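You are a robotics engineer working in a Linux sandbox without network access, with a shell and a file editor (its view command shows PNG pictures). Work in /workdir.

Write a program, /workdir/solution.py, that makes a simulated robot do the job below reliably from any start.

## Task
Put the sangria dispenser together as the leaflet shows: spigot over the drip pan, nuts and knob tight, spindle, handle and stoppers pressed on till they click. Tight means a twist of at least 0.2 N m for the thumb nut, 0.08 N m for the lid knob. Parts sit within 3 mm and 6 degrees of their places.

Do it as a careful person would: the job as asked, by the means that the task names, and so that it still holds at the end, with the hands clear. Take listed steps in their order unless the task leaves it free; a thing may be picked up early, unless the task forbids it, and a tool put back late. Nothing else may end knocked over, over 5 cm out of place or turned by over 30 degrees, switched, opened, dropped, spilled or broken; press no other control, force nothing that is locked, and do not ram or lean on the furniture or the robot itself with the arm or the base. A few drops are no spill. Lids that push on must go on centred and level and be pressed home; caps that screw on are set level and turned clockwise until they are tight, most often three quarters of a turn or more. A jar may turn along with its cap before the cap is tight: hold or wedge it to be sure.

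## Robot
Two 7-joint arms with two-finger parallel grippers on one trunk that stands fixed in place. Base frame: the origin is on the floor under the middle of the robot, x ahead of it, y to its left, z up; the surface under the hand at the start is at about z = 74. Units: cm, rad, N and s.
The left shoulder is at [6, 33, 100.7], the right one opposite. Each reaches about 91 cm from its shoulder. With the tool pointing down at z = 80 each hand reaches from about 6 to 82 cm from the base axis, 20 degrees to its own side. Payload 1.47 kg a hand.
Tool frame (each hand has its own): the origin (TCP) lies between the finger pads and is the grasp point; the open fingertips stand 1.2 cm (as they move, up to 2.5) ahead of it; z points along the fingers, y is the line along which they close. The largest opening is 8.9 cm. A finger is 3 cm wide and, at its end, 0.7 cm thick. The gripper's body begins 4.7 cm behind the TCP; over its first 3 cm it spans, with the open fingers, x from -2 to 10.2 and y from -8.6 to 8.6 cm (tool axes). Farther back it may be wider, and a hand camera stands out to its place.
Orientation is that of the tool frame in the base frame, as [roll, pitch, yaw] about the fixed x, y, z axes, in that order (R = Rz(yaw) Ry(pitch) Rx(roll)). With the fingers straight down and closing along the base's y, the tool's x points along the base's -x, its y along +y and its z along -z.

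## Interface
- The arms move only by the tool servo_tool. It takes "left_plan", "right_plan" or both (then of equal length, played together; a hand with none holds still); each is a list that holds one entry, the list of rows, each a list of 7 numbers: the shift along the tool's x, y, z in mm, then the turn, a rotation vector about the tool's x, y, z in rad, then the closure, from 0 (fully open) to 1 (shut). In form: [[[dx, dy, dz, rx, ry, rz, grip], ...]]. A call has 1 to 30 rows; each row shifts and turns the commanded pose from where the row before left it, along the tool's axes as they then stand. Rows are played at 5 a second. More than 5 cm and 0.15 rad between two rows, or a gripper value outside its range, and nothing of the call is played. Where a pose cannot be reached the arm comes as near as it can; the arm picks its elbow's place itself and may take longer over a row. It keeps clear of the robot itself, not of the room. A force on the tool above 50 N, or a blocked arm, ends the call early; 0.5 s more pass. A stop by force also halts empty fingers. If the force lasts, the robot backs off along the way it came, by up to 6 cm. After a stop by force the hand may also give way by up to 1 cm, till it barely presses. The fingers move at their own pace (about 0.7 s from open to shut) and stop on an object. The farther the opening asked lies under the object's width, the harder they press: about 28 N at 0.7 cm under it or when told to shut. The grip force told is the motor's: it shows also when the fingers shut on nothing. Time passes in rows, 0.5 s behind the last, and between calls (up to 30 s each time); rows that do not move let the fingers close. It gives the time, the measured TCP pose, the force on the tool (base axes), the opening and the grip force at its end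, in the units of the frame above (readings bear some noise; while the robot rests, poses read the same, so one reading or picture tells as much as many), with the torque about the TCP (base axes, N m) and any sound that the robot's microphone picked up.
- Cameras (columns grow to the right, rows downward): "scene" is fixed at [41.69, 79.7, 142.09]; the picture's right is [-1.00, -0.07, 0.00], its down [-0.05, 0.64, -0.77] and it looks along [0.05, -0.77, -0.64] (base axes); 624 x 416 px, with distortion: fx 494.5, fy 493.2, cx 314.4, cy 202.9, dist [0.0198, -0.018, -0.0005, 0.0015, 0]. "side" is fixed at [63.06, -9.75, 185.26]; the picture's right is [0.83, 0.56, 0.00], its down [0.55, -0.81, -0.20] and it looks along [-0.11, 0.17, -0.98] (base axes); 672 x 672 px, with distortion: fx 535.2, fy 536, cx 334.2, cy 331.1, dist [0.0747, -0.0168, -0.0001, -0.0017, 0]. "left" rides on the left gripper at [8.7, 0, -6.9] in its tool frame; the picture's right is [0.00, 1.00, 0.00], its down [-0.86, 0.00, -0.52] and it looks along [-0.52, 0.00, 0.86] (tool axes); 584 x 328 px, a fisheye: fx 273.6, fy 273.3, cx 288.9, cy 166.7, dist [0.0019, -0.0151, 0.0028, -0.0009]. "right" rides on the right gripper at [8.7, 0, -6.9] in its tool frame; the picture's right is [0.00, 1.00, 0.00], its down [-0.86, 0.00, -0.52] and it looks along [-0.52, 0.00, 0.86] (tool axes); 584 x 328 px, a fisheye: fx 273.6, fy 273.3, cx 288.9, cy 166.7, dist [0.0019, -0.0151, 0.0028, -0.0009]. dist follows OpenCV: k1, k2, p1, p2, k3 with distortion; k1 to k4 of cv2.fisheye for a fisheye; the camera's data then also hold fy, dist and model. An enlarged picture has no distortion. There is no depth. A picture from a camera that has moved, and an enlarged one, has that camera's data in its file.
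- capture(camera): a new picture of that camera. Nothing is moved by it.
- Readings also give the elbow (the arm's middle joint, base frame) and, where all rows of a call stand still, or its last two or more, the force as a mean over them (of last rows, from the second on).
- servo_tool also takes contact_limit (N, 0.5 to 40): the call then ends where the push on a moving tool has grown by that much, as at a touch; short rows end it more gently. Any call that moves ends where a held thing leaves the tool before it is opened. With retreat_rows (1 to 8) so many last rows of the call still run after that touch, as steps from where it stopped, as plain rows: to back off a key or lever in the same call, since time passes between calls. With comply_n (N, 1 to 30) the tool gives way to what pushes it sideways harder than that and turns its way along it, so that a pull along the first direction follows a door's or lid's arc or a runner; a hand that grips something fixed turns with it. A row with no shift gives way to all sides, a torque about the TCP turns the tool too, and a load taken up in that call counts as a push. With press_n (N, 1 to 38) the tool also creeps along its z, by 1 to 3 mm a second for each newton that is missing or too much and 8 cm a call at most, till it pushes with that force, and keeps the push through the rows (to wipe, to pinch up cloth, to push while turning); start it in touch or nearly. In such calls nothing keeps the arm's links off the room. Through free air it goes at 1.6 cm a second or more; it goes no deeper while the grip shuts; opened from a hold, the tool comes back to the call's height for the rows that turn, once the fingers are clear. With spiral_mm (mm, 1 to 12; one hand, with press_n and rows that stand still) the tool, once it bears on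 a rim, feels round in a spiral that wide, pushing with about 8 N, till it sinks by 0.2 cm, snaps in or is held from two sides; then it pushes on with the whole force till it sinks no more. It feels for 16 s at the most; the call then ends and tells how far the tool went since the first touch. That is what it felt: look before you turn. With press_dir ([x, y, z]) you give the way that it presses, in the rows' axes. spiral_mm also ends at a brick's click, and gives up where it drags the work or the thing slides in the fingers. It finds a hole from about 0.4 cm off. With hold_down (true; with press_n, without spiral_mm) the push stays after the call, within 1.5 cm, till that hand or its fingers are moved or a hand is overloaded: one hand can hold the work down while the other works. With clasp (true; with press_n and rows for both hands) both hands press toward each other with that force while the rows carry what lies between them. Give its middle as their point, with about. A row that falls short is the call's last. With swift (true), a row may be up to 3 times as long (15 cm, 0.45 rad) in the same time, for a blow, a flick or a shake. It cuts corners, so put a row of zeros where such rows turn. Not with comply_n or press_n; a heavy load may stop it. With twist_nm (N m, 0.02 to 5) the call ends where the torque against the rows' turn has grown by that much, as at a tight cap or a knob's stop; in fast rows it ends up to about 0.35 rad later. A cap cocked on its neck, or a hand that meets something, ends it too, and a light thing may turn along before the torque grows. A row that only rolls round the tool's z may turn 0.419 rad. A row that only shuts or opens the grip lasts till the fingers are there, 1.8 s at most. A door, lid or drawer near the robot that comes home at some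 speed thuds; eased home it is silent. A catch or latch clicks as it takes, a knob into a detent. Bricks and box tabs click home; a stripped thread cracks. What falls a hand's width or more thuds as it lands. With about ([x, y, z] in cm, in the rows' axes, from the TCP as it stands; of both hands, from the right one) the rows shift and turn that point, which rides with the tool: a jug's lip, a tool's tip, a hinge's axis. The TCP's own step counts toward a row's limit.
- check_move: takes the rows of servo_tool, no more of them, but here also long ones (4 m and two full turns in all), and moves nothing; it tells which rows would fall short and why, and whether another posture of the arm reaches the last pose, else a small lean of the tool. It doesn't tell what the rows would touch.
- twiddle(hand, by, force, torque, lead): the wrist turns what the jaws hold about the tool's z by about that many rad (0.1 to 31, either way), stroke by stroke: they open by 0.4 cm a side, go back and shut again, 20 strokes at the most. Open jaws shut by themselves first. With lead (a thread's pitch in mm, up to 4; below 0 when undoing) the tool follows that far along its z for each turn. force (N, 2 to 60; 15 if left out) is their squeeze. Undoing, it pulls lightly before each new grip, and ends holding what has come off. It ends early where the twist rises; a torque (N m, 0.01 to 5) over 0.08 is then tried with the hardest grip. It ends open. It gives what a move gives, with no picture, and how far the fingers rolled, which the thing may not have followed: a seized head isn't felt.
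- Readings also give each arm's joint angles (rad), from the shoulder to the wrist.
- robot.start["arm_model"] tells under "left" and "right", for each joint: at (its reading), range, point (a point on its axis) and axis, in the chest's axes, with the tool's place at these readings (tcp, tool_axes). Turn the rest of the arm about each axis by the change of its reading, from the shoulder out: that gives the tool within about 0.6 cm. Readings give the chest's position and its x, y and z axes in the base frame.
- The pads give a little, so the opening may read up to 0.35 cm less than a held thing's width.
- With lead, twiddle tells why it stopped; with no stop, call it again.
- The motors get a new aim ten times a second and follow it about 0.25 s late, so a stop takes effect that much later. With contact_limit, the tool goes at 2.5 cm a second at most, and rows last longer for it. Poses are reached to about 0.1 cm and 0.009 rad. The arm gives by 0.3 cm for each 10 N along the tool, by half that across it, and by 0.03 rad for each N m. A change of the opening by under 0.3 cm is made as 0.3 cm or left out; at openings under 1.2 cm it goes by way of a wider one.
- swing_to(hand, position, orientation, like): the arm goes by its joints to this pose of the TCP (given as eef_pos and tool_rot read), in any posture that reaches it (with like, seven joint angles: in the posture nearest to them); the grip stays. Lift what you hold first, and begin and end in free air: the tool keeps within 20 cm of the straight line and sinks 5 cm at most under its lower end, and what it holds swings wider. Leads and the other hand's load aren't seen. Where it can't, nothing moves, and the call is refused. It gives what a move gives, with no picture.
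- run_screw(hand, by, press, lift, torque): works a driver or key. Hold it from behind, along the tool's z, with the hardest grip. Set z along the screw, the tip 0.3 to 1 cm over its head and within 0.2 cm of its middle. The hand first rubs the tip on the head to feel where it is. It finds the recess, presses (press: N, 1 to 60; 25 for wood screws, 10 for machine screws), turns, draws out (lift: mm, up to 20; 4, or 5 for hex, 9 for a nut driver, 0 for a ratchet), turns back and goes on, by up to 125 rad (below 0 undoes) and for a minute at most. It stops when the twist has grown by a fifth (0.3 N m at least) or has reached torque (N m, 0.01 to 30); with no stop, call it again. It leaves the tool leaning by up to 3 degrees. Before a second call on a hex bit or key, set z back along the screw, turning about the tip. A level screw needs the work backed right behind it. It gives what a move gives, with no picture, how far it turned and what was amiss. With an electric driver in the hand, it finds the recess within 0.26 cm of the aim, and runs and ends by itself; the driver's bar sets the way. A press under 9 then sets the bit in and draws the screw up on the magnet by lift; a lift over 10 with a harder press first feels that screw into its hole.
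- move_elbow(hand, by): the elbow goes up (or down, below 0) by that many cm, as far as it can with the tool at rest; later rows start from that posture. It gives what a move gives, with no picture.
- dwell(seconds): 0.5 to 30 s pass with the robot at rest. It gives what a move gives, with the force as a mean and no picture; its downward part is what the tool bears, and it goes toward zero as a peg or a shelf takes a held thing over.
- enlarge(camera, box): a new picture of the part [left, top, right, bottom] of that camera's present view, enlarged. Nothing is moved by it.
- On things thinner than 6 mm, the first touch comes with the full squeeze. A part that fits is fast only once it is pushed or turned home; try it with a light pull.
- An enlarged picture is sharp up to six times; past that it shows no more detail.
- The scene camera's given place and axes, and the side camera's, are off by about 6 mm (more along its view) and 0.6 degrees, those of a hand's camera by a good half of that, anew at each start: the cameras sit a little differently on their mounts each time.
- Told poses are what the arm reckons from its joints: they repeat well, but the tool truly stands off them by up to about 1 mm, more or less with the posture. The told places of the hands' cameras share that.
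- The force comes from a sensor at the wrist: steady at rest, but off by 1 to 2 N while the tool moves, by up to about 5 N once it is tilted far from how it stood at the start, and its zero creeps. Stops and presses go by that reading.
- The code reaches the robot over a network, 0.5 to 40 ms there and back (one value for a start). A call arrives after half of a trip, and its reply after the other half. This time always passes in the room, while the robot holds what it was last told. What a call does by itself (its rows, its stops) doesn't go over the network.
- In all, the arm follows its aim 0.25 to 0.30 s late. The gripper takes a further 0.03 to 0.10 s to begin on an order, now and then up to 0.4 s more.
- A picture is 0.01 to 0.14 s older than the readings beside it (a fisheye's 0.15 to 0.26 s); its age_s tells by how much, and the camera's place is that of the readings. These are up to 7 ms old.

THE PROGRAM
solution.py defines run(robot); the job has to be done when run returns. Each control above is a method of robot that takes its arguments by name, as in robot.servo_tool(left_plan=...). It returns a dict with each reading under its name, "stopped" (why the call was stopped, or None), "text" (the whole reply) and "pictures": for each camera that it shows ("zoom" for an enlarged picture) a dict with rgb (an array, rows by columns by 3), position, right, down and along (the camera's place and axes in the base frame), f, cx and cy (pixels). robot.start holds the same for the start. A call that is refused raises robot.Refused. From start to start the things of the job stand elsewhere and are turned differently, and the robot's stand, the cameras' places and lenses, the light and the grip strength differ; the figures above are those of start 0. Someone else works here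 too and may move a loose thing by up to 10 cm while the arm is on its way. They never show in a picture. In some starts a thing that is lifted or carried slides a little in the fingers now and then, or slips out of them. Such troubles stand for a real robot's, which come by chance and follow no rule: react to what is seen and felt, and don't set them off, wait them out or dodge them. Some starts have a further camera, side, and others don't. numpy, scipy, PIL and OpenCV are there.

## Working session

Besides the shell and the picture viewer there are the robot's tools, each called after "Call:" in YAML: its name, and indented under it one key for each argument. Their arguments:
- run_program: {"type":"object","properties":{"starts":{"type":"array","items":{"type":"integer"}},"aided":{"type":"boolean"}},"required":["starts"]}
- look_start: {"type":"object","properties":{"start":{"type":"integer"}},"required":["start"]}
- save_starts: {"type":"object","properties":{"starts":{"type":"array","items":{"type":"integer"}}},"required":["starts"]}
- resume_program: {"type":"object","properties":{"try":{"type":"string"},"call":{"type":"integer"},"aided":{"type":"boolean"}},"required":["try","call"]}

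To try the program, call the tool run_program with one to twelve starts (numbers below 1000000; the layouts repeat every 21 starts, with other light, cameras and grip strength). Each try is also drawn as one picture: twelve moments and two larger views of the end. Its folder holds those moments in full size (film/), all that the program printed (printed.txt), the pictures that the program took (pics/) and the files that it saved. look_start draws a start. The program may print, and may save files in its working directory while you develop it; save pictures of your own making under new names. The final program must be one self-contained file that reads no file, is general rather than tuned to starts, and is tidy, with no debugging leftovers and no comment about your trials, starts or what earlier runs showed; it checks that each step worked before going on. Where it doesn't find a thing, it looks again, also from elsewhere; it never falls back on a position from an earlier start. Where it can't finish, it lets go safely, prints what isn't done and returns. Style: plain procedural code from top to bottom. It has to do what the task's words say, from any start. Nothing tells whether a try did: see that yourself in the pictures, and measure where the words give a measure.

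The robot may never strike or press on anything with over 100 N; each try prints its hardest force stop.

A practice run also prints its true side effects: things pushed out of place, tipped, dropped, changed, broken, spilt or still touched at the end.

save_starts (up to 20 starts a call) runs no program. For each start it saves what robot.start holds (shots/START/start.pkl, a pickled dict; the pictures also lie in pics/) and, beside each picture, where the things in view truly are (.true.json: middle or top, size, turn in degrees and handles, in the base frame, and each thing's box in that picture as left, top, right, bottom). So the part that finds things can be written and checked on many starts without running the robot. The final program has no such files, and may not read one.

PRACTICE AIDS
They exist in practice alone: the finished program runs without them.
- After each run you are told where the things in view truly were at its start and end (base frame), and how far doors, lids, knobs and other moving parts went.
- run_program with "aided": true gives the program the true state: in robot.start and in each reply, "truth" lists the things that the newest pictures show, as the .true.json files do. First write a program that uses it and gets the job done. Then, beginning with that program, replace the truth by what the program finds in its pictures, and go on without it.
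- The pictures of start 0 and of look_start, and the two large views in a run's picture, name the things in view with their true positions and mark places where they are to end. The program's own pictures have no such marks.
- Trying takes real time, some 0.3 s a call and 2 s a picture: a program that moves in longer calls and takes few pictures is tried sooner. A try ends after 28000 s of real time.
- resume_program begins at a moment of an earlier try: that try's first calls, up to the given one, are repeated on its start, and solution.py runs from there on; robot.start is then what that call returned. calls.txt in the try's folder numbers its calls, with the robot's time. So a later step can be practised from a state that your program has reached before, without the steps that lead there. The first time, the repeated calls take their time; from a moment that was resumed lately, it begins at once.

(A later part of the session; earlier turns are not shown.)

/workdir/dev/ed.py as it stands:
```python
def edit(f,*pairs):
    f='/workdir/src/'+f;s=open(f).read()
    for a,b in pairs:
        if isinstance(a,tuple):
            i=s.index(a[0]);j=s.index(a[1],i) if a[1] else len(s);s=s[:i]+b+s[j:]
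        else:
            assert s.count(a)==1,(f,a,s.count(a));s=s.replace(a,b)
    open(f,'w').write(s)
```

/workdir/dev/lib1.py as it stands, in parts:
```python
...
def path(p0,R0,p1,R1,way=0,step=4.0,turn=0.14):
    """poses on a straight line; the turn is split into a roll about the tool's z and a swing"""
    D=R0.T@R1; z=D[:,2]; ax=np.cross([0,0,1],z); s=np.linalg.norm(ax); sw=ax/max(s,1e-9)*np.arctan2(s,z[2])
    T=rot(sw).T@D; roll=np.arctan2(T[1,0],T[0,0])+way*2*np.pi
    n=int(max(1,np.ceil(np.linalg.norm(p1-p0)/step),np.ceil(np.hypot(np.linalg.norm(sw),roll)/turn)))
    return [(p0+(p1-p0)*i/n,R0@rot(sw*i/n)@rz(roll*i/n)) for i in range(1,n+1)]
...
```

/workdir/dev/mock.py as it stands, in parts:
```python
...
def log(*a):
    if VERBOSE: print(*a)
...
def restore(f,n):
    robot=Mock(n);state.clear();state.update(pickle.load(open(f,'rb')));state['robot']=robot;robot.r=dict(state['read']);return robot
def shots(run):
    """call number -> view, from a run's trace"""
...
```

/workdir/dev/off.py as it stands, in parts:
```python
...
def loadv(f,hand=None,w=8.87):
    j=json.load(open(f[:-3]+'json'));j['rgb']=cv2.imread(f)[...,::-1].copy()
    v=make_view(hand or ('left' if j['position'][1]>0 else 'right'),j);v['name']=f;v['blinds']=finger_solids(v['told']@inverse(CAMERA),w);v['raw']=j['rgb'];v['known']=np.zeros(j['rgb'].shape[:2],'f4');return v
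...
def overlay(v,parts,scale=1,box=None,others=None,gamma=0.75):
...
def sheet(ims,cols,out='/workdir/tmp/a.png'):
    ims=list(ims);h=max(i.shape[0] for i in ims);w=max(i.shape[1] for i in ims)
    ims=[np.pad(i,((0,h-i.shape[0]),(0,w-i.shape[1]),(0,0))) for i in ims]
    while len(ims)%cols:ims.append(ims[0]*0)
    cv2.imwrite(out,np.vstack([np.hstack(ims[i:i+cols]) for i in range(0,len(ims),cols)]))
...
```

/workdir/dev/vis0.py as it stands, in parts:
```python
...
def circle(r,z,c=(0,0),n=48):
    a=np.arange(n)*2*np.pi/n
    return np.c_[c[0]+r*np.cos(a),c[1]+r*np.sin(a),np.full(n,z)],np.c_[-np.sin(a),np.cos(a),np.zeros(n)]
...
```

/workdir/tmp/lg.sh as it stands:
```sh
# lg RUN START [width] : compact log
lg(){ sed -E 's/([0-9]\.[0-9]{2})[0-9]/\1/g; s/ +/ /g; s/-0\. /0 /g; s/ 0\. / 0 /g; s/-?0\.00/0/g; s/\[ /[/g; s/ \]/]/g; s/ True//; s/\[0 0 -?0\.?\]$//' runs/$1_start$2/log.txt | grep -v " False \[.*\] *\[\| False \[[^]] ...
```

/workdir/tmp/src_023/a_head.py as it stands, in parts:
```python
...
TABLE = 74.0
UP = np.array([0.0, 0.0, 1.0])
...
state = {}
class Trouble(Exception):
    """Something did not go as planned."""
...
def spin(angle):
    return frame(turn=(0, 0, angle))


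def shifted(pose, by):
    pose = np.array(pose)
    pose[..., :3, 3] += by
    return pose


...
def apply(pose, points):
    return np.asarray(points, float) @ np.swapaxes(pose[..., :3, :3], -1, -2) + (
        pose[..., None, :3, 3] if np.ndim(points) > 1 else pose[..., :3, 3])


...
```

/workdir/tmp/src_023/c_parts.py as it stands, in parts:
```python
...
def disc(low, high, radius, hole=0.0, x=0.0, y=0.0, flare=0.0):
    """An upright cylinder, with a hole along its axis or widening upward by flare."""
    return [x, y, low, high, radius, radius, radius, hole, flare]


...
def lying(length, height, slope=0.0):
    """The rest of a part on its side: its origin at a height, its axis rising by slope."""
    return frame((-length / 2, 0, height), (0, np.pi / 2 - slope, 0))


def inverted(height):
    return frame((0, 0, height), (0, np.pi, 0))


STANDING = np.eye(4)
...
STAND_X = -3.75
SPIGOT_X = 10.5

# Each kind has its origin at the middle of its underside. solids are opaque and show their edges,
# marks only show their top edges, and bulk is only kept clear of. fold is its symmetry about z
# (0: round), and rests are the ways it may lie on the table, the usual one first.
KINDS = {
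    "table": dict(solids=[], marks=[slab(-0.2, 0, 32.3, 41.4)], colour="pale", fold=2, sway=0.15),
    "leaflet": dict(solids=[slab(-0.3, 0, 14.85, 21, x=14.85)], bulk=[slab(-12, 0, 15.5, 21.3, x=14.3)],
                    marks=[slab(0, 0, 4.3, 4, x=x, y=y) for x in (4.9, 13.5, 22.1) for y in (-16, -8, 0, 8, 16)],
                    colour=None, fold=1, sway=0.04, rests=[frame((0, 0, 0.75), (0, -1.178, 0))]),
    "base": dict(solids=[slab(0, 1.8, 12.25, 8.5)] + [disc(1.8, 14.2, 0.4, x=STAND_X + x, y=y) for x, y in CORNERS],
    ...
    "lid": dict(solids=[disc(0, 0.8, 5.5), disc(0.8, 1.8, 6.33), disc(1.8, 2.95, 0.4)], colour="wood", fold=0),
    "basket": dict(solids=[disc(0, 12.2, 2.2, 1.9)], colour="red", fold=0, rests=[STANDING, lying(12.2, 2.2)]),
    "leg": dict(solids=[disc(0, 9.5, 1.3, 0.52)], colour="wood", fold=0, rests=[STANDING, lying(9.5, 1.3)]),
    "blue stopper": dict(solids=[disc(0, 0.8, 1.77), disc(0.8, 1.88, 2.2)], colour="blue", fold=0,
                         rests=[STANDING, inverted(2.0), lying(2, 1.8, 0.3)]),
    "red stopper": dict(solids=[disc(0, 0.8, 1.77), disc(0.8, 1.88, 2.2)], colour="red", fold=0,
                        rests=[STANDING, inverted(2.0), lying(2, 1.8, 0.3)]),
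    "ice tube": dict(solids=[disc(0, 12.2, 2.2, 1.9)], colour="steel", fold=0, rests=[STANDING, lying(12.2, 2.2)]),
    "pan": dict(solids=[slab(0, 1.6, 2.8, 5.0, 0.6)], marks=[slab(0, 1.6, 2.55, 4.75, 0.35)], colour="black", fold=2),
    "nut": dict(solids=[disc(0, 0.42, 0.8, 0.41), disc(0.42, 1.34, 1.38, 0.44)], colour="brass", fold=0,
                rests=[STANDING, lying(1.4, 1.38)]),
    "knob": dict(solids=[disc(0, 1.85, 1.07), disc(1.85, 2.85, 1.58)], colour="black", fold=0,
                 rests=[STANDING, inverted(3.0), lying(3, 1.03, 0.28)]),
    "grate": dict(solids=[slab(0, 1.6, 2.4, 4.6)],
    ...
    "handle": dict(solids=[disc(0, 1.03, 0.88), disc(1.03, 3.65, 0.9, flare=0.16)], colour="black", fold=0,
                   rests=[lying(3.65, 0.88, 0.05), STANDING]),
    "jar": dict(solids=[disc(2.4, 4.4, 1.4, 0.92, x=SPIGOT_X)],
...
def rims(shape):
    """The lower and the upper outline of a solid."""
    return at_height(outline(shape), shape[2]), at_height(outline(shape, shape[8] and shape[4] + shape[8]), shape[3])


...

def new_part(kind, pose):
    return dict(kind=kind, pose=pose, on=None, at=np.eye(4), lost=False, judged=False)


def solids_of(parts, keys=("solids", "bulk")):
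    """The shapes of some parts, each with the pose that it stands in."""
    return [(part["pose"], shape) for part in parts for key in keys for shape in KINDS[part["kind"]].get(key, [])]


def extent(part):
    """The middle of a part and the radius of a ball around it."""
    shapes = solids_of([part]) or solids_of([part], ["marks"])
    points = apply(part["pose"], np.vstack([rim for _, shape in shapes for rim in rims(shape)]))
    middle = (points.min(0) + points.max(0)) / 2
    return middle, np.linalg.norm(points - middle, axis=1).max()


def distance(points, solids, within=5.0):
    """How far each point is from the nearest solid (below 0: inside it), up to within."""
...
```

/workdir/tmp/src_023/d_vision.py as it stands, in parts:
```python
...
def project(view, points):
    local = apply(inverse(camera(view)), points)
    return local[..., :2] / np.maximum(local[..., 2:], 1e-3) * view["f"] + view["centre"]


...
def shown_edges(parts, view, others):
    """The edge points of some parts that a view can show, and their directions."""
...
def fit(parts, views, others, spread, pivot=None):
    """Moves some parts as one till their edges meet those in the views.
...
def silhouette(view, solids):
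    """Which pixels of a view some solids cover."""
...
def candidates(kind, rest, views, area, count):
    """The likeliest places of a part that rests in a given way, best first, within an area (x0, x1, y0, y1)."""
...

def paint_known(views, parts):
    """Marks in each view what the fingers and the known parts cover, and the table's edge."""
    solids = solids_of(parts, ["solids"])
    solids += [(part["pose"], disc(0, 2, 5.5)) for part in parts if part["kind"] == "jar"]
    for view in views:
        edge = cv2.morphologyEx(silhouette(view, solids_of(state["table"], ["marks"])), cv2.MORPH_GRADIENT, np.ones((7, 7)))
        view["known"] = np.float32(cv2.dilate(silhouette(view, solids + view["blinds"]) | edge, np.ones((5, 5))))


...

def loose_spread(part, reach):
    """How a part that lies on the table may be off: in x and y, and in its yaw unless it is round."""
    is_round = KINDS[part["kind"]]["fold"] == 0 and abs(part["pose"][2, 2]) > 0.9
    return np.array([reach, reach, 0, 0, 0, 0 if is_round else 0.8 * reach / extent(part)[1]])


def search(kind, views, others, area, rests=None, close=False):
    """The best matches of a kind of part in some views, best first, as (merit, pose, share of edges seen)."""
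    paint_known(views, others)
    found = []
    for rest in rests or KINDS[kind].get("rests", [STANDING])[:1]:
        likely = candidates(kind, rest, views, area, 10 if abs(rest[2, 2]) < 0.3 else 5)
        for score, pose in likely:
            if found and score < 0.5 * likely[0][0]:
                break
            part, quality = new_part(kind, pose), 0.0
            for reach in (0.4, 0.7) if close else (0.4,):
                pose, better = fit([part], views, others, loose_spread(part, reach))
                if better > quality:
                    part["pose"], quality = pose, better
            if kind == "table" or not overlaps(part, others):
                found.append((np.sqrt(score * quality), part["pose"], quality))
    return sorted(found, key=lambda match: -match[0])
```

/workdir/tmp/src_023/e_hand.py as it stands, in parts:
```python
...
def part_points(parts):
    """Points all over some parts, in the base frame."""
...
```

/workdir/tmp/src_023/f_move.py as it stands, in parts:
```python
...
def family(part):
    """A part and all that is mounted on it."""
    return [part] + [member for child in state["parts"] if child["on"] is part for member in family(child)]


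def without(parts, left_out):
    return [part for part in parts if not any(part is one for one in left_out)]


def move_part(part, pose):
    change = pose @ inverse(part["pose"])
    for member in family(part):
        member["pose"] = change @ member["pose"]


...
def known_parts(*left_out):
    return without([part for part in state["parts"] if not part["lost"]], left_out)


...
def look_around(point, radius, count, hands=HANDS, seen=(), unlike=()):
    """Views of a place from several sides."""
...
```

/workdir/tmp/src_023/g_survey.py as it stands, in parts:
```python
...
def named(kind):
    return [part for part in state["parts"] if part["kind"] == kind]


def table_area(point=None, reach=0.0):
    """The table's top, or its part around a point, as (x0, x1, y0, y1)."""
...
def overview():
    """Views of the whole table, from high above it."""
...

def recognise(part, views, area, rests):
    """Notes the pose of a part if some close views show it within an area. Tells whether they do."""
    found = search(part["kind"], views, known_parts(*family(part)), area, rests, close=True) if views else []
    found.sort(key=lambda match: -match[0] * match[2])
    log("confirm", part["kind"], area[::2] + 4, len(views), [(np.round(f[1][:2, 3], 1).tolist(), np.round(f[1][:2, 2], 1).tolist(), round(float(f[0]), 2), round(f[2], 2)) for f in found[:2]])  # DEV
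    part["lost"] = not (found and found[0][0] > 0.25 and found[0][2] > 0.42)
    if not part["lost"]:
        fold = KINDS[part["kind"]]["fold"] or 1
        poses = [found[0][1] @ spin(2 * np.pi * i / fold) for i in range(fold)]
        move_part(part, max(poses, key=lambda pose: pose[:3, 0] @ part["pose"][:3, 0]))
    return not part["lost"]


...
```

```bash
cd /workdir && grep -H "TROUBLE" runs/021_start*/log.txt runs/022_start*/log.txt runs/023_start*/log.txt 2>/dev/null | sed 's/runs\///; s/\/log.txt//; s/TROUBLE //; s/_start/ /' | awk '{k=$1" "$2; sub(/:.*/,"",k); $1="";sub(/^ *[0-9]+:/,""); if(k!=last){printf "\n%s:",k;last=k;n=0}; if(n++<7) printf " %s;",$0}' | sed 's/ the / /g; s/ slipped out of fingers/ SLIP/g' | cut -c1-330; echo; cat dev/off.py; cat dev/e7.py
```

```text
021 21: 298/163 leg does not go into its place; 318/180 leg does not go into its place; 334/196 leg does not go into its place; 350/212 leg does not go into its place; 366/228 leg does not go into its place;
021 22: 1100/674 spindle is not where it was;
021 23: 438/268 fingers missed nut; 1049/660 pan SLIP; 1099/708 fingers missed pan;
021 24: 290/161 leg SLIP; 522/313 fingers missed nut; 829/498 right arm has no clear way; 855/515 right arm has no clear way; 880/531 right arm has no clear way; 908/550 right arm has no clear way; 935/567 right arm has no clear way;
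021 26: 494/281 leg does not go into its place; 1112/663 grate SLIP; 1145/684 grate SLIP; 1305/796 right arm has no clear way; 1333/822 fingers missed pan; 1367/845 right arm has no clear way; 1398/865 right arm has no clear way;
021 27: 363/219 fingers missed nut; 1490/914 lid SLIP;
021 28: 1003/623 pan SLIP; 1012/631 right arm has no clear way; 1015/634 right arm has no clear way; 1017/637 right arm has no clear way; 1019/640 right arm has no clear way;
021 29: 1088/702 spindle does not go into its place;
021 30: 636/388 fingers missed nut;
022 23: 1479/1014 grate does not go into its place; 1638/1131 pan SLIP; 1680/1165 fingers missed pan;
023 31: 312/178 shelf SLIP; 1021/618 grate SLIP;
023 32: 538/307 nut SLIP; 782/434 nut does not get tight; 800/445 fingers missed nut; 995/541 nut does not get tight; 1012/553 fingers missed nut; 1170/635 nut does not get tight; 1183/644 fingers missed nut;
023 33: 292/153 leg SLIP; 356/205 leg is not to be found; 424/256 leg is not to be found; 494/307 leg is not to be found; 563/358 leg is not to be found; 631/409 leg is not to be found; 699/460 leg is not to be found;
023 34: 1070/670 fingers missed grate;
023 35: 699/418 nut SLIP; 841/510 nut is not where it was; 1115/661 nut does not get tight; 1130/671 fingers missed nut; 1350/783 nut does not get tight; 1576/896 nut does not get tight; 1820/1010 nut does not get tight;
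023 36: 185/91 left arm fell short; 242/128 leg is not seen in its place; 495/277 nut does not get tight; 502/281 nut is not where it was; 568/326 nut does not get tight; 575/330 nut is not where it was; 642/372 nut does not get tight;
023 37: 1049/656 pan is not seen in its place;
023 38: 863/516 fingers missed nut;
023 40: 1415/914 ice tube SLIP; 1537/994 ice tube is not to be found; 1675/1080 ice tube is not to be found; 1716/1105 left arm fell short; 1839/1187 ice tube is not to be found; 1953/1261 ice tube is not to be found; 2103/1355 ice tube is not to be found;

import pickle,time,glob,json,os,sys
import numpy as np
np.set_printoptions(precision=3,suppress=True,linewidth=200)
for f in sorted(glob.glob('/workdir/src/[a-y]_*.py')): exec(compile(open(f).read(),f,'exec'),globals())
def truth(n):
    out={}
    for f in glob.glob(f'/workdir/shots/{n%21}/pics/*.true.json'):
        for t in json.load(open(f))['things']: out[(t['name'],*t['centre'])]=t
    return list(out.values())
def loadv(f,hand=None,w=8.87):
    j=json.load(open(f[:-3]+'json'));j['rgb']=cv2.imread(f)[...,::-1].copy()
    v=make_view(hand or ('left' if j['position'][1]>0 else 'right'),j);v['name']=f;v['blinds']=finger_solids(v['told']@inverse(CAMERA),w);v['raw']=j['rgb'];v['known']=np.zeros(j['rgb'].shape[:2],'f4');return v
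def init(n): read_arms(pickle.load(open(f'/workdir/shots/{n%21}/start.pkl','rb')))
def overlay(v,parts,scale=1,box=None,others=None,gamma=0.75):
    im=(255*(v['raw'][...,::-1]/255.)**gamma).astype(np.uint8);o=np.zeros(2)
    if box is not None: im=im[box[1]:box[3],box[0]:box[2]];o=np.array(box[:2])
    im=cv2.resize(im,None,fx=scale,fy=scale,interpolation=cv2.INTER_CUBIC if scale>1 else cv2.INTER_AREA)
    for p in parts:
        X,_=shown_edges([p],v,[q for q in (parts if others is None else others) if q is not p])
        if len(X):
            for u in (project(v,X)-o+0.5)*scale-0.5: cv2.circle(im,tuple(np.round(u).astype(int).tolist()),1 if scale>=1 else 0,(0,255,0),-1)
    return im
def sheet(ims,cols,out='/workdir/tmp/a.png'):
    ims=list(ims);h=max(i.shape[0] for i in ims);w=max(i.shape[1] for i in ims)
    ims=[np.pad(i,((0,h-i.shape[0]),(0,w-i.shape[1]),(0,0))) for i in ims]
    while len(ims)%cols:ims.append(ims[0]*0)
    cv2.imwrite(out,np.vstack([np.hstack(ims[i:i+cols]) for i in range(0,len(ims),cols)]))
def yawof(T): return np.arctan2(T[1,0],T[0,0])
def ortho(views,z=0,area=(10,110,-62,62),pitch=0.2):
    g=np.dstack(np.meshgrid(np.arange(area[1],area[0],-pitch),np.arange(area[3],area[2],-pitch),indexing='ij'));t=0;c=0
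    for v in views:
        px=project(v,np.dstack([g,np.full(g.shape[:2],74.+z)]));w=in_picture(v,px)[...,None];t=t+sample(v['rgb'],px)*w;c=c+w
    return (t/np.maximum(c,1))[...,::-1].astype(np.uint8).copy()


def run(robot):
    reload(robot, "/workdir/runs/021_start23/s12.pkl", 23)
    state["ncall"] = 744
    for goal in state["steps"]: goal.setdefault("tries", 0)
    goal = state["steps"][11]
    pan = goal["part"]
    goal.update(part=None, done=False); pan["on"] = None
    move_part(pan, shifted(pan["pose"], 0.3 * UP))
    for g in state["steps"][15:]: g["done"] = True
    try:
        assemble()
    except Exception:
        log(_tb.format_exc())
    for hand in HANDS: park(hand)
```

```bash
cd /workdir; . tmp/lg.sh; lg 023 37 200 | sed -n '/STEP 11/,/STEP 12/p'; lg 023 39 200 | sed -n '/STEP 11/,/STEP 12/p'
```

```text
994/617 STEP 11 pan cpu 130 14:02:29
994/617 JOB pan -> base left cost 2.15 tilt 0 lean 0.16 [44.73 -24.64 74.] [47.44 -5.36 75.2]
1005/624 refit pan 0.62 [-0.34 -0.24 0] 
1005/624 refit grate 0.69 [0 0 0] 
1012/628 caught [0.03 -0.02 -0.80]
1020/632 take pan left False 3.92 3.85 [-0.11 0.21 -0.14]
1031/637 refit pan 0.66 [0.09 -0.17 0.14] 
1031/637 slid [0.08 -0.17 0.16] sight [0.71 0.34 -0.60]
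1031/638 refit base 0.70 [0.09 -0.13 0] 
[0 0.03 0.77]
1042/649 refit base 0.64 [0.08 0.04 0] 
1042/649 refit pan 0.55 [0. 0 0.28] [0 0 0.04]
1042/649 check pan 0.55 0.28 0.04
1049/656 refit base 0.63 [0.02 0.02 0] [0 0. 0]
1049/656 refit pan 0.66 [0. 0 0.52] 
1049/656 check pan 0.66 0.52 0
1049/656 TROUBLE the pan is not seen in its place
[-0.26 -0.06 0.19][0.36 0.02 -0.01][0.20 -0.12 -0.01][0.17 -0.51 -0.02][-0.14 0.36 -0.27][0.11 -0.16 -0.29][-0.21 -0.2 -0.27][0.21 -0.23 -0.27][0.22 -0.07 -0.30][0.26 -0.39 -0.29][-0.09 0.08 -0.29][-0
1085/681 refit base 0.61 [0 -0.01 0] 
1085/681 refit pan 0.59 [0 0 0.76] 
1085/681 check pan 0.59 0.76 0
1085/681 JOB pan -> base left cost 2.34 tilt 0 lean 0.16 [47.63 -5.40 75.96] [47.63 -5.40 75.2]
1091/685 refit pan 0.52 [-0.48 -0.18 0] 
1091/685 refit grate 0.63 [-0.11 0 0] [0 0. -0.]
1096/687 caught [-0.07 -0.10 -0.35]
1101/691 take pan left False 3.64 3.85 [-0.10 0.50 -0.02]
1105/695 refit pan 0.48 [0.22 0.07 -0.21] 
1105/695 slid [0.02 -0.01 -0.03] sight [0.71 0.35 -0.60]
1105/696 refit base 0.73 [-0.02 -0.07 0] 
1110/701 refit pan 0.45 [0.19 0.06 -0.19] 
1110/701 slid [0.03 -0.03 -0.05] sight [0.71 0.34 -0.61]
1110/702 refit base 0.74 [0.01 0 0] 
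1115/707 refit pan 0.46 [-0.01 -0.06 -0.94] 
1115/707 slid [0.02 -0.09 -0.94] sight [0.68 0.32 -0.65]
1115/708 refit base 0.73 [0 0.01 0] [0 0. 0]
[0.02 -0.05 0.89]
1123/716 refit base 0.69 [0 0.01 0] 
1123/716 refit pan 0.49 [0 0 0.13] 
1123/716 check pan 0.49 0.13 0
1123/718 refit pan 0.63 [0.02 -0.02 0] 
1123/718 refit grate 0.47 [0. 0 0.39] 
1123/718 check grate 0.47 0.39 0
1123/718 STEP 12 jar cpu 138 14:07:50
1002/628 STEP 11 pan cpu 119 14:03:12
1002/628 JOB pan -> base right cost 2.06 tilt 0 lean 0.16 [41.53 -22.33 74.] [45.26 -3.11 75.2]
1007/632 refit pan 0.55 [-0.19 -0.10 0] 
1007/632 refit grate 0.57 [-0.02 0.07 0] 
1019/637 take pan right False 3.92 3.85 [0.08 0.01 -0.11]
1029/643 refit pan 0.63 [0.23 0.12 -0.32] [0 0. -0.]
1029/643 slid [0.09 0.22 -0.16] sight [0.72 -0.25 -0.63]
1029/644 refit base 0.64 [-0.07 0.14 0] [0. 0 0]
[0.04 0.07 0.44]
1039/653 refit base 0.62 [0 -0.03 0] 
1039/653 refit pan 0.60 [0 0 0.11] 
1039/653 check pan 0.60 0.11 0
1039/655 refit pan 0.72 [0.20 0.17 0] [0 0. 0]
1039/655 refit grate 0.52 [0 0 0.11] 
1039/655 check grate 0.52 0.11 0
1039/655 STEP 12 jar cpu 124 14:04:25
```

```bash
cd /workdir && cat > tmp/e1.py <<'EOF'
exec(open('dev/ed.py').read())
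edit('c_parts.py',
 ('''colour="red", fold=0, rests=[STANDING, lying(12.2, 2.2)]),''','''colour="red", fold=0, rests=TUBE_RESTS),'''),
 ('''colour="steel", fold=0, rests=[STANDING, lying(12.2, 2.2)]),''','''colour="steel", fold=0, rests=TUBE_RESTS),'''),
 ('''colour="wood", fold=0, rests=[STANDING, lying(9.5, 1.3)]),''','''colour="wood", fold=0,
                rests=[STANDING, lying(9.5, 1.3), lying(9.5, 1.28, 0.2)]),'''),
 ('''colour="blue", fold=0,
                         rests=[STANDING, inverted(2.0), lying(2, 1.8, 0.3)]),''','''colour="blue", fold=0, rests=STOPPER_RESTS),'''),
 ('''colour="red", fold=0,
                        rests=[STANDING, inverted(2.0), lying(2, 1.8, 0.3)]),''','''colour="red", fold=0, rests=STOPPER_RESTS),'''),
 ('rests=[STANDING, lying(1.4, 1.38)]','rests=[STANDING, lying(1.34, 1.38), inverted(1.34)]'),
 ('rests=[STANDING, inverted(3.0), lying(3, 1.03, 0.28)]','rests=[STANDING, lying(2.85, 1.03, 0.27), inverted(2.85)]'),
 ('rests=[lying(3.65, 0.88, 0.05), STANDING]','rests=[lying(3.65, 0.88, 0.05), STANDING, inverted(3.65)]'),
 ('''SPIGOT_X = 10.5
''','''SPIGOT_X = 10.5
TUBE_RESTS = [STANDING, lying(12.2, 2.2), inverted(12.2), lying(12.2, 2.17, 0.16), lying(12.2, 4.1, -0.16)]
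STOPPER_RESTS = [STANDING, lying(1.88, 1.56, 0.49), lying(1.88, 2.2), inverted(1.88)]
'''),
 ('''def new_part(kind, pose):''','''def rests_of(kind):
    return KINDS[kind].get("rests", [STANDING])


def new_part(kind, pose):'''),
)
edit('d_vision.py',
 (('def paint_known(','def loose_spread('),'''def paint_known(views, parts, tops):
    """Marks in each view what the fingers and the known parts cover, and the table's edge.

    Where the tops of flat parts are to be searched, only their edges are marked.
    """
    flat = [part for part in parts if tops and part["kind"] in FLAT]
    solids = solids_of(without(parts, flat), ["solids"]) + [solid for solid in solids_of(flat) if solid[1][4] < 1]
    solids += [(part["pose"], disc(0, 2, 5.5)) for part in parts if part["kind"] == "jar"]
    for view in views:
        edge = cv2.morphologyEx(silhouette(view, solids_of(state["table"], ["marks"])), cv2.MORPH_GRADIENT, np.ones((7, 7)))
        for pixel in project(view, shown_edges(flat, view, [])[0]) if flat else []:
            cv2.circle(edge, np.rint(pixel).astype(int).tolist(), 2, 1, -1)
        view["known"] = np.float32(cv2.dilate(silhouette(view, solids + view["blinds"]) | edge, np.ones((5, 5))))


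def can_rest(part, others):
    """Whether a part would rest on the table or on other parts, and not stand inside one."""
    core = np.vstack([apply(pose, (np.vstack(rims(shape))[::4] + [shape[0], shape[1], (shape[2] + shape[3]) / 2]) / 2)
                      for pose, shape in solids_of([part])])
    filled = [(pose, shape if shape[7] > extent(part)[1] else [*shape[:7], 0, 0]) for pose, shape in solids_of(others)]
    skin = part_points([part])
    low = skin[skin[:, 2] < skin[:, 2].min() + 0.3]
    return distance(core, filled).min() >= 0 and (low[:, 2].min() < TABLE + 0.5 or distance(low - 0.3 * UP, filled).min() < 0.3)


'''),
 (('def search(',None),'''def search(kind, views, others, area, rests=None, close=False):
    """The best matches of a kind of part in some views, best first, as (merit, pose, share of edges seen)."""
    rests = rests or rests_of(kind)[:1]
    paint_known(views, others, len(rests) > 1)
    likely = [candidates(kind, rest, views, area, 10 if abs(rest[2, 2]) < 0.3 else 5) for rest in rests]
    likely = sorted(((score, new_part(kind, pose)) for some in likely for score, pose in some), key=lambda one: -one[0])
    found = []
    for score, part in likely:
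        if len(rests) > 1 and not can_rest(part, others):
            continue
        if found and score < 0.5 * top:
            break
        top, quality = max(score, top if found else 0), 0.0
        for reach in (0.4, 0.7) if close else (0.4,):
            pose, better = fit([part], views, others, loose_spread(part, reach))
            if better > quality:
                part["pose"], quality = pose, better
        if kind == "table" or can_rest(part, others):
            found.append((np.sqrt(score * quality), part["pose"], quality))
    return sorted(found, key=lambda match: -match[0])
'''),
)
EOF
python tmp/e1.py; grep -n "confirm" runs/023_start3[2356]/log.txt runs/023_start40/log.txt | cut -c1-210 | grep -v "spindle\|handle\|jar\|pan" | head -50
```

```text
runs/023_start32/log.txt:23:104/49 confirm leg [34.758 -8.488] 2 [([34.5, -8.5], [0.0, 0.0], 0.58, 0.56)]
runs/023_start32/log.txt:136:554/320 confirm nut [ 45.823 -43.585] 2 [([45.8, -43.6], [0.0, -0.0], 0.53, 0.46), ([46.2, -44.1], [-0.8, 0.6], 0.22, 0.34)]
runs/023_start33/log.txt:23:102/48 confirm leg [33.435 12.668] 2 [([33.6, 12.7], [-0.0, -0.0], 0.69, 0.73)]
runs/023_start33/log.txt:76:330/183 confirm leg [64.176 48.369] 2 []
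runs/023_start33/log.txt:78:398/234 confirm leg [64.806 48.603] 2 []
runs/023_start33/log.txt:80:467/285 confirm leg [64.065 48.868] 2 []
runs/023_start33/log.txt:82:534/336 confirm leg [64.684 48.607] 2 []
runs/023_start33/log.txt:84:605/387 confirm leg [64.256 48.726] 2 []
runs/023_start33/log.txt:86:671/438 confirm leg [64.27 48.4 ] 2 []
runs/023_start33/log.txt:88:741/489 confirm leg [65.056 48.626] 2 []
runs/023_start33/log.txt:90:807/540 confirm leg [64.654 48.765] 2 []
runs/023_start35/log.txt:23:108/51 confirm red stopper [ 76.812 -43.245] 2 [([76.8, -43.3], [0.0, -0.0], 0.66, 0.65)]
runs/023_start35/log.txt:156:715/431 confirm nut [ 61.674 -28.573] 2 [([61.7, -28.5], [-0.0, -0.0], 0.69, 0.65), ([61.5, -27.6], [0.3, -1.0], 0.24, 0.4)]
runs/023_start35/log.txt:179:856/523 confirm nut [ 69.297 -18.179] 2 [([69.0, -18.1], [0.0, -0.0], 0.55, 0.49), ([68.9, -17.1], [0.3, -1.0], 0.26, 0.42)]
runs/023_start36/log.txt:144:524/299 confirm nut [ 66.699 -14.087] 2 [([66.6, -14.1], [0.0, -0.0], 0.67, 0.64), ([67.9, -12.9], [-0.9, -0.5], 0.2, 0.27)]
runs/023_start36/log.txt:164:599/348 confirm nut [ 61.079 -27.16 ] 2 [([61.3, -26.9], [-0.0, -0.0], 0.51, 0.44), ([60.5, -27.7], [0.7, 0.7], 0.23, 0.32)]
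runs/023_start36/log.txt:183:671/394 confirm nut [ 54.322 -34.513] 2 []
runs/023_start36/log.txt:184:702/419 confirm nut [ 77.785 -14.228] 2 [([77.2, -14.9], [0.0, 0.0], 0.64, 0.63), ([75.4, -14.4], [1.0, -0.3], 0.25, 0.36)]
runs/023_start36/log.txt:204:782/472 confirm nut [ 61.699 -20.495] 2 [([61.7, -20.5], [0.0, -0.0], 0.62, 0.63), ([62.4, -19.1], [-0.4, -0.9], 0.24, 0.29)]
runs/023_start40/log.txt:320:1432/927 confirm ice tube [38.545  7.368] 2 [([30.8, 3.1], [1.0, -0.0], 0.26, 0.33), ([30.8, 5.6], [1.0, 0.0], 0.27, 0.29)]
runs/023_start40/log.txt:321:1467/950 confirm ice tube [ 65.441 -28.017] 2 [([66.6, -29.0], [0.0, 0.0], 0.25, 0.21), ([64.1, -23.3], [0.9, -0.4], 0.14, 0.17)]
runs/023_start40/log.txt:322:1475/956 confirm ice tube [ 53.759 -30.808] 2 [([53.2, -32.6], [-0.0, -0.0], 0.26, 0.33), ([50.2, -29.2], [-0.0, -0.0], 0.19, 0.14)]
runs/023_start40/log.txt:323:1483/962 confirm ice tube [ 65.345 -35.247] 2 [([63.4, -28.2], [-0.0, -1.0], 0.19, 0.3), ([62.1, -28.1], [0.0, -1.0], 0.19, 0.29)]
runs/023_start40/log.txt:324:1523/987 confirm ice tube [54.725 33.38 ] 2 [([57.8, 31.3], [-0.0, 1.0], 0.18, 0.17), ([57.3, 43.3], [0.1, -1.0], 0.15, 0.18)]
runs/023_start40/log.txt:325:1537/994 confirm ice tube [ 91.907 -35.247] 2 [([86.3, -37.9], [1.0, 0.0], 0.29, 0.28), ([84.6, -37.9], [1.0, -0.0], 0.25, 0.27)]
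runs/023_start40/log.txt:327:1556/1007 confirm ice tube [38.545  7.303] 2 [([30.8, 3.1], [1.0, 0.0], 0.25, 0.33), ([30.8, 4.9], [1.0, 0.0], 0.26, 0.3)]
runs/023_start40/log.txt:328:1566/1013 confirm ice tube [49.835 10.38 ] 2 [([49.3, 8.8], [0.0, 0.0], 0.16, 0.3), ([55.8, 12.0], [-1.0, -0.0], 0.17, 0.21)]
runs/023_start40/log.txt:329:1604/1036 confirm ice tube [ 65.411 -28.037] 2 [([66.7, -29.0], [-0.0, 0.0], 0.26, 0.24), ([63.9, -23.7], [0.9, -0.4], 0.13, 0.15)]
runs/023_start40/log.txt:330:1613/1042 confirm ice tube [ 53.871 -30.883] 2 [([53.4, -32.8], [-0.0, -0.0], 0.26, 0.31), ([50.3, -29.1], [0.0, 0.0], 0.2, 0.15)]
runs/023_start40/log.txt:331:1622/1048 confirm ice tube [ 65.388 -35.247] 2 [([63.3, -28.2], [0.0, -1.0], 0.18, 0.3), ([62.1, -28.2], [0.0, -1.0], 0.19, 0.29)]
runs/023_start40/log.txt:332:1666/1074 confirm ice tube [ 91.537 -35.247] 2 [([86.3, -38.2], [1.0, 0.0], 0.28, 0.27), ([85.0, -38.5], [1.0, -0.0], 0.22, 0.26)]
runs/023_start40/log.txt:333:1675/1080 confirm ice tube [ 69.706 -25.014] 2 [([67.6, -28.9], [0.0, -0.0], 0.26, 0.24), ([67.9, -28.5], [0.6, 0.8], 0.18, 0.25)]
runs/023_start40/log.txt:335:1692/1092 confirm ice tube [38.545  4.94 ] 2 [([35.0, 1.7], [-0.0, 1.0], 0.22, 0.29), ([35.0, 10.3], [0.0, -1.0], 0.18, 0.28)]
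runs/023_start40/log.txt:336:1700/1098 confirm ice tube [44.652  8.807] 2 [([43.3, 4.3], [-0.0, 0.0], 0.2, 0.37), ([46.8, 10.1], [0.0, -0.0], 0.22, 0.27)]
runs/023_start40/log.txt:337:1710/1104 confirm ice tube [49.591 15.974] 2 [([48.6, 12.1], [0.0, 0.0], 0.22, 0.26), ([51.6, 12.3], [-0.0, 0.0], 0.2, 0.27)]
runs/023_start40/log.txt:340:1736/1120 confirm ice tube [52.383 16.047] 2 [([48.4, 22.2], [0.0, -1.0], 0.21, 0.21), ([50.6, 21.3], [0.0, -1.0], 0.18, 0.19)]
runs/023_start40/log.txt:341:1772/1143 confirm ice tube [ 65.288 -27.88 ] 2 [([66.6, -29.0], [-0.0, -0.0], 0.24, 0.21), ([62.4, -30.4], [1.0, 0.0], 0.15, 0.19)]
runs/023_start40/log.txt:342:1780/1149 confirm ice tube [ 53.78  -30.798] 2 [([53.3, -32.6], [-0.0, -0.0], 0.24, 0.3), ([50.0, -28.8], [-0.0, 0.0], 0.19, 0.14)]
runs/023_start40/log.txt:343:1788/1155 confirm ice tube [ 65.43  -35.247] 2 [([63.5, -28.2], [-0.0, -1.0], 0.19, 0.3), ([60.2, -38.2], [1.0, 0.0], 0.2, 0.24)]
runs/023_start40/log.txt:344:1829/1181 confirm ice tube [ 63.267 -30.211] 2 [([66.5, -30.2], [0.0, -0.0], 0.3, 0.23), ([63.7, -27.2], [-0.1, -1.0], 0.16, 0.18)]
runs/023_start40/log.txt:345:1839/1187 confirm ice tube [ 92.004 -35.247] 2 [([86.0, -37.9], [1.0, -0.0], 0.28, 0.27), ([86.2, -37.3], [1.0, -0.0], 0.22, 0.27)]
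runs/023_start40/log.txt:347:1859/1200 confirm ice tube [38.545  7.394] 2 [([30.8, 4.9], [1.0, 0.0], 0.27, 0.31), ([30.8, 3.1], [1.0, 0.0], 0.24, 0.33)]
runs/023_start40/log.txt:348:1893/1223 confirm ice tube [ 65.943 -28.471] 2 [([66.8, -29.1], [-0.0, -0.0], 0.26, 0.22), ([63.4, -24.6], [1.0, -0.2], 0.16, 0.18)]
runs/023_start40/log.txt:349:1901/1229 confirm ice tube [ 53.919 -30.494] 2 [([52.9, -31.8], [-0.0, -0.0], 0.26, 0.26), ([52.8, -26.2], [-0.0, -1.0], 0.13, 0.15)]
runs/023_start40/log.txt:350:1911/1235 confirm ice tube [ 91.424 -35.247] 2 [([86.4, -37.9], [1.0, 0.0], 0.29, 0.28), ([87.0, -37.9], [1.0, 0.0], 0.24, 0.27)]
runs/023_start40/log.txt:351:1953/1261 confirm ice tube [ 38.545 -30.545] 2 [([37.5, -26.6], [0.0, -1.0], 0.19, 0.24), ([36.4, -33.7], [-0.0, 1.0], 0.17, 0.26)]
runs/023_start40/log.txt:353:1972/1273 confirm ice tube [44.025  7.179] 2 [([45.2, 6.8], [-0.0, -0.0], 0.21, 0.42), ([40.9, 9.2], [-0.0, -1.0], 0.17, 0.37)]
runs/023_start40/log.txt:354:1986/1281 confirm ice tube [38.545  5.465] 2 [([40.5, 7.7], [-0.0, -1.0], 0.21, 0.35), ([40.0, 6.3], [-0.7, -0.7], 0.18, 0.2)]
runs/023_start40/log.txt:355:1995/1287 confirm ice tube [50.69  11.297] 2 [([55.6, 11.4], [-1.0, -0.0], 0.18, 0.24), ([48.7, 11.4], [1.0, -0.0], 0.17, 0.24)]
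runs/023_start40/log.txt:356:2030/1310 confirm ice tube [ 65.905 -28.089] 2 [([66.6, -29.1], [0.0, 0.0], 0.26, 0.22), ([63.4, -24.6], [1.0, -0.2], 0.16, 0.19)]
```

```bash
cd /workdir && cat > tmp/e2.py <<'EOF'
exec(open('dev/ed.py').read())
edit('c_parts.py',('''TUBE_RESTS =''','''FLAT = dict(base=1.8, shelf=1.4, lid=1.8)  # the heights of the tops on which a dropped part may stay
TUBE_RESTS ='''))
edit('g_survey.py',
 (('def recognise(',None),'''def possible_rests(kind, area):
    """The ways in which a part may have come to rest within an area: on the table, or on a flat part."""
    near = [part for part in known_parts() if part["kind"] in FLAT
            and np.linalg.norm(np.clip(part["pose"][:2, 3], area[0::2], area[1::2]) - part["pose"][:2, 3]) < extent(part)[1]]
    heights = {0.0} | {round(part["pose"][2, 3] + FLAT[part["kind"]] - TABLE, 1) for part in near}
    return [shifted(rest, height * UP) for height in sorted(heights) for rest in rests_of(kind)]


def evidence(part, quality, views, others):
    """How strongly some views speak for a pose: by the edges that they show, and against by those they don't."""
    return (quality - 0.3) * sum(len(shown_edges([part], view, others)[0]) for view in views)


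def recognise(part, views, area, rests):
    """Notes the pose of a part if some close views show it within an area. Tells whether they do."""
    kind, others, best = part["kind"], known_parts(*family(part)), 0
    part["lost"] = True
    for merit, pose, quality in search(kind, views, others, area, rests, close=True)[:6] if views else []:
        if pose[2, 2] < 0.9 and extent(part)[1] > 4:
            free = fit([new_part(kind, pose)], views, others, [0.4, 0.4, 0.6, 0.1, 0.1, 0.05])
            pose, quality = free if free[1] > quality + 0.04 else (pose, quality)
        weight = evidence(new_part(kind, pose), quality, views, others)
        log("match", kind, pose[:3, 3], pose[:3, 2], round(float(merit), 2), round(quality, 2), round(weight))  # DEV
        if merit > 0.25 and quality > 0.42 and weight > best:
            fold = KINDS[kind]["fold"] or 1
            poses = [pose @ spin(2 * np.pi * i / fold) for i in range(fold)]
            move_part(part, max(poses, key=lambda pose: pose[:3, 0] @ part["pose"][:3, 0]))
            part["lost"], best = False, weight
    log("confirm", kind, not part["lost"], part["pose"][:3, 3], part["pose"][:3, 2])  # DEV
    return not part["lost"]


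def confirm(part, pose, rests=None):
    """Looks closely at a likely place of a part. Tells whether it is there."""
    middle, radius = extent(new_part(part["kind"], pose))
    state["parts"].append(new_part(part["kind"], pose))
    try:
        views = look_around(middle, radius + 3, 2 if rests else 3, seen=state["parts"][-1:])
    finally:
        state["parts"].pop()
    area = table_area(middle, 4 if abs(pose[2, 2]) > 0.9 else max(4, radius))
    return recognise(part, views, area, rests or possible_rests(part["kind"], area))


def locate(part, views=None):
    """Finds a loose part: in the views at hand or around its last place, then anywhere on the table."""
    kind, last = part["kind"], extent(part)[0]
    part["lost"] = True
    tried = []
    for attempt in range(3):
        area, rests = table_area(), None
        if attempt == 0 and views:
            shown, rests = views, rests_of(kind)[:1]
        elif attempt == 0:
            shown, area = look_around(np.r_[last[:2], TABLE + 2], 16, 3), table_area(last, 16)
        elif attempt == 1:
            shown = overview()
        else:
            shown = [view for x in np.linspace(*area[:2], 5)[1::2] for y in np.linspace(*area[2:], 7)[1::2]
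                     for view in look_around(np.array([x, y, TABLE]), 20, 1)]
        found = search(kind, shown, known_parts(*family(part)), area, rests or possible_rests(kind, area)) if shown else []
        log("search", kind, attempt, [(np.round(f[1][:3, 3], 1).tolist(), round(f[1][2, 2], 1), round(float(f[0]), 2), round(f[2], 2)) for f in found[:4]])  # DEV
        count = len(tried) + 3
        for _, pose, _ in found:
            middle = extent(new_part(kind, pose))[0]
            if len(tried) < count and all(np.linalg.norm(middle - place) > 3 for place in tried):
                if confirm(part, pose, rests):
                    return
                tried.append(middle)
    raise Trouble(f"the {kind} is not to be found")
'''))
EOF
python tmp/e2.py
cat > tmp/q1.py <<'EOF'
exec(open('dev/mock.py').read())
VERBOSE=True
def near_pkl(run,c):
    return max((int(os.path.basename(f)[1:-4]),f) for f in glob.glob(run+'/t[0-9]*.pkl') if int(os.path.basename(f)[1:-4])<=c)[1]
for n,c,kind,at in [(32,320,'nut',(45.8,-43.6)),(35,431,'nut',(61.7,-28.5)),(35,523,'nut',(69,-18.1)),(36,299,'nut',(66.6,-14.1)),(36,348,'nut',(61.3,-26.9)),(36,419,'nut',(77.2,-14.9)),(36,472,'nut',(61.7,-20.5))]:
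    run=f'runs/023_start{n}';restore(near_pkl(run,c),n);sh=shots(run)
    views=[loadv(*sh[k]) for k in sorted(k for k in sh if k<=c)[-2:]]
    p=[p for p in named(kind) if p['lost']];p=p[0] if p else min(named(kind),key=lambda p:np.linalg.norm(p['pose'][:2,3]-at))
    area=table_area(np.array(at),4);t=time.time();print(n,c);recognise(p,views,area,possible_rests(kind,area));print(round(time.time()-t,1))
n=33;run='runs/023_start33';restore(run+'/t153.pkl',n);sh=shots(run);p=[p for p in named('leg') if p['lost']][0]
views=[loadv(*sh[k]) for k in (157,160)];area=table_area(extent(p)[0],16);t=time.time()
for m,pose,q in search('leg',views,known_parts(p),area,possible_rests('leg',area))[:5]:print(round(m,2),round(q,2),pose[:3,3],pose[:3,2])
print(time.time()-t);recognise(p,views,area,possible_rests('leg',area))
sheet([overlay(v,[p],1,others=known_parts()) for v in views],2)
EOF
export OMP_NUM_THREADS=1 OPENBLAS_NUM_THREADS=1; python tmp/q1.py 2>&1 | sed -E 's/([0-9]\.[0-9]{2})[0-9]*/\1/g; s/ +/ /g'
```

```text
32 320
match nut [ 45.83 -43.57 74. ] [ 0. -0. 1.] 0.53 0.46 65
match nut [ 45.79 -43.56 75.34 ] [ 0. -0. -1.] 0.51 0.59 166
confirm nut True [ 45.79 -43.56 75.34 ] [ 0. -0. -1.]
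1.0
35 431
match nut [ 61.66 -28.54 74. ] [-0. -0. 1.] 0.68 0.65 137
match nut [ 61.68 -28.50 75.34 ] [ 0. 0. -1.] 0.45 0.44 81
confirm nut True [ 61.66 -28.54 74. ] [-0. -0. 1.]
0.9
35 523
match nut [ 69.05 -18.18 75.34 ] [-0. -0. -1.] 0.61 0.72 234
match nut [ 69.12 -18.1 74. ] [-0. -0. 1.] 0.53 0.48 71
confirm nut True [ 69.05 -18.18 75.34 ] [-0. -0. -1.]
1.5
36 299
match nut [ 66.63 -14.13 74. ] [ 0. -0. 1.] 0.68 0.64 134
match nut [ 66.61 -14.10 75.34 ] [-0. 0. -1.] 0.4 0.35 30
confirm nut True [ 66.63 -14.13 74. ] [ 0. -0. 1.]
0.9
36 348
match nut [ 61.24 -26.85 75.34 ] [ 0. -0. -1.] 0.53 0.56 147
match nut [ 61.29 -26.88 74. ] [-0. -0. 1.] 0.51 0.43 52
confirm nut True [ 61.24 -26.85 75.34 ] [ 0. -0. -1.]
1.4
36 419
match nut [ 77.24 -14.88 74. ] [0. 0. 1.] 0.63 0.63 126
match nut [ 77.33 -14.60 75.34 ] [ 0. 0. -1.] 0.34 0.3 1
confirm nut True [ 77.24 -14.88 74. ] [0. 0. 1.]
0.8
36 472
match nut [ 61.72 -20.54 74. ] [ 0. -0. 1.] 0.64 0.62 123
match nut [ 61.67 -20.72 75.34 ] [-0. -0. -1.] 0.39 0.36 33
confirm nut True [ 61.72 -20.54 74. ] [ 0. -0. 1.]
1.4
0.59 0.69 [44.77 29.15 75.28 ] [-0.34 -0.91 0.19]
0.5 0.58 [45.23 29.30 76.7 ] [-0.39 -0.91 -0. ]
0.49 0.59 [41.35 20.36 76.7 ] [ 0.39 0.91 -0. ]
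0.48 0.63 [44.76 29.08 75.3 ] [-0.39 -0.91 0. ]
0.48 0.59 [41.85 20.09 75.3 ] [ 0.28 0.95 -0. ]
11.06
match leg [44.67 29.10 74.87] [-0.34 -0.91 0.20] 0.59 0.74 95
match leg [44.86 29.24 75.51] [-0.35 -0.92 0.13] 0.5 0.72 83
match leg [41.45 20.46 76.80] [ 0.35 0.92 -0.13] 0.49 0.72 82
match leg [41.86 20.36 75.28 ] [0.26 0.94 0.19] 0.49 0.55 47
match leg [44.76 29.07 75.3 ] [-0.39 -0.91 0. ] 0.48 0.63 59
match leg [41.85 20.09 75.3 ] [ 0.28 0.95 -0. ] 0.48 0.59 49
confirm leg True [44.67 29.10 74.87] [-0.34 -0.91 0.20]
```

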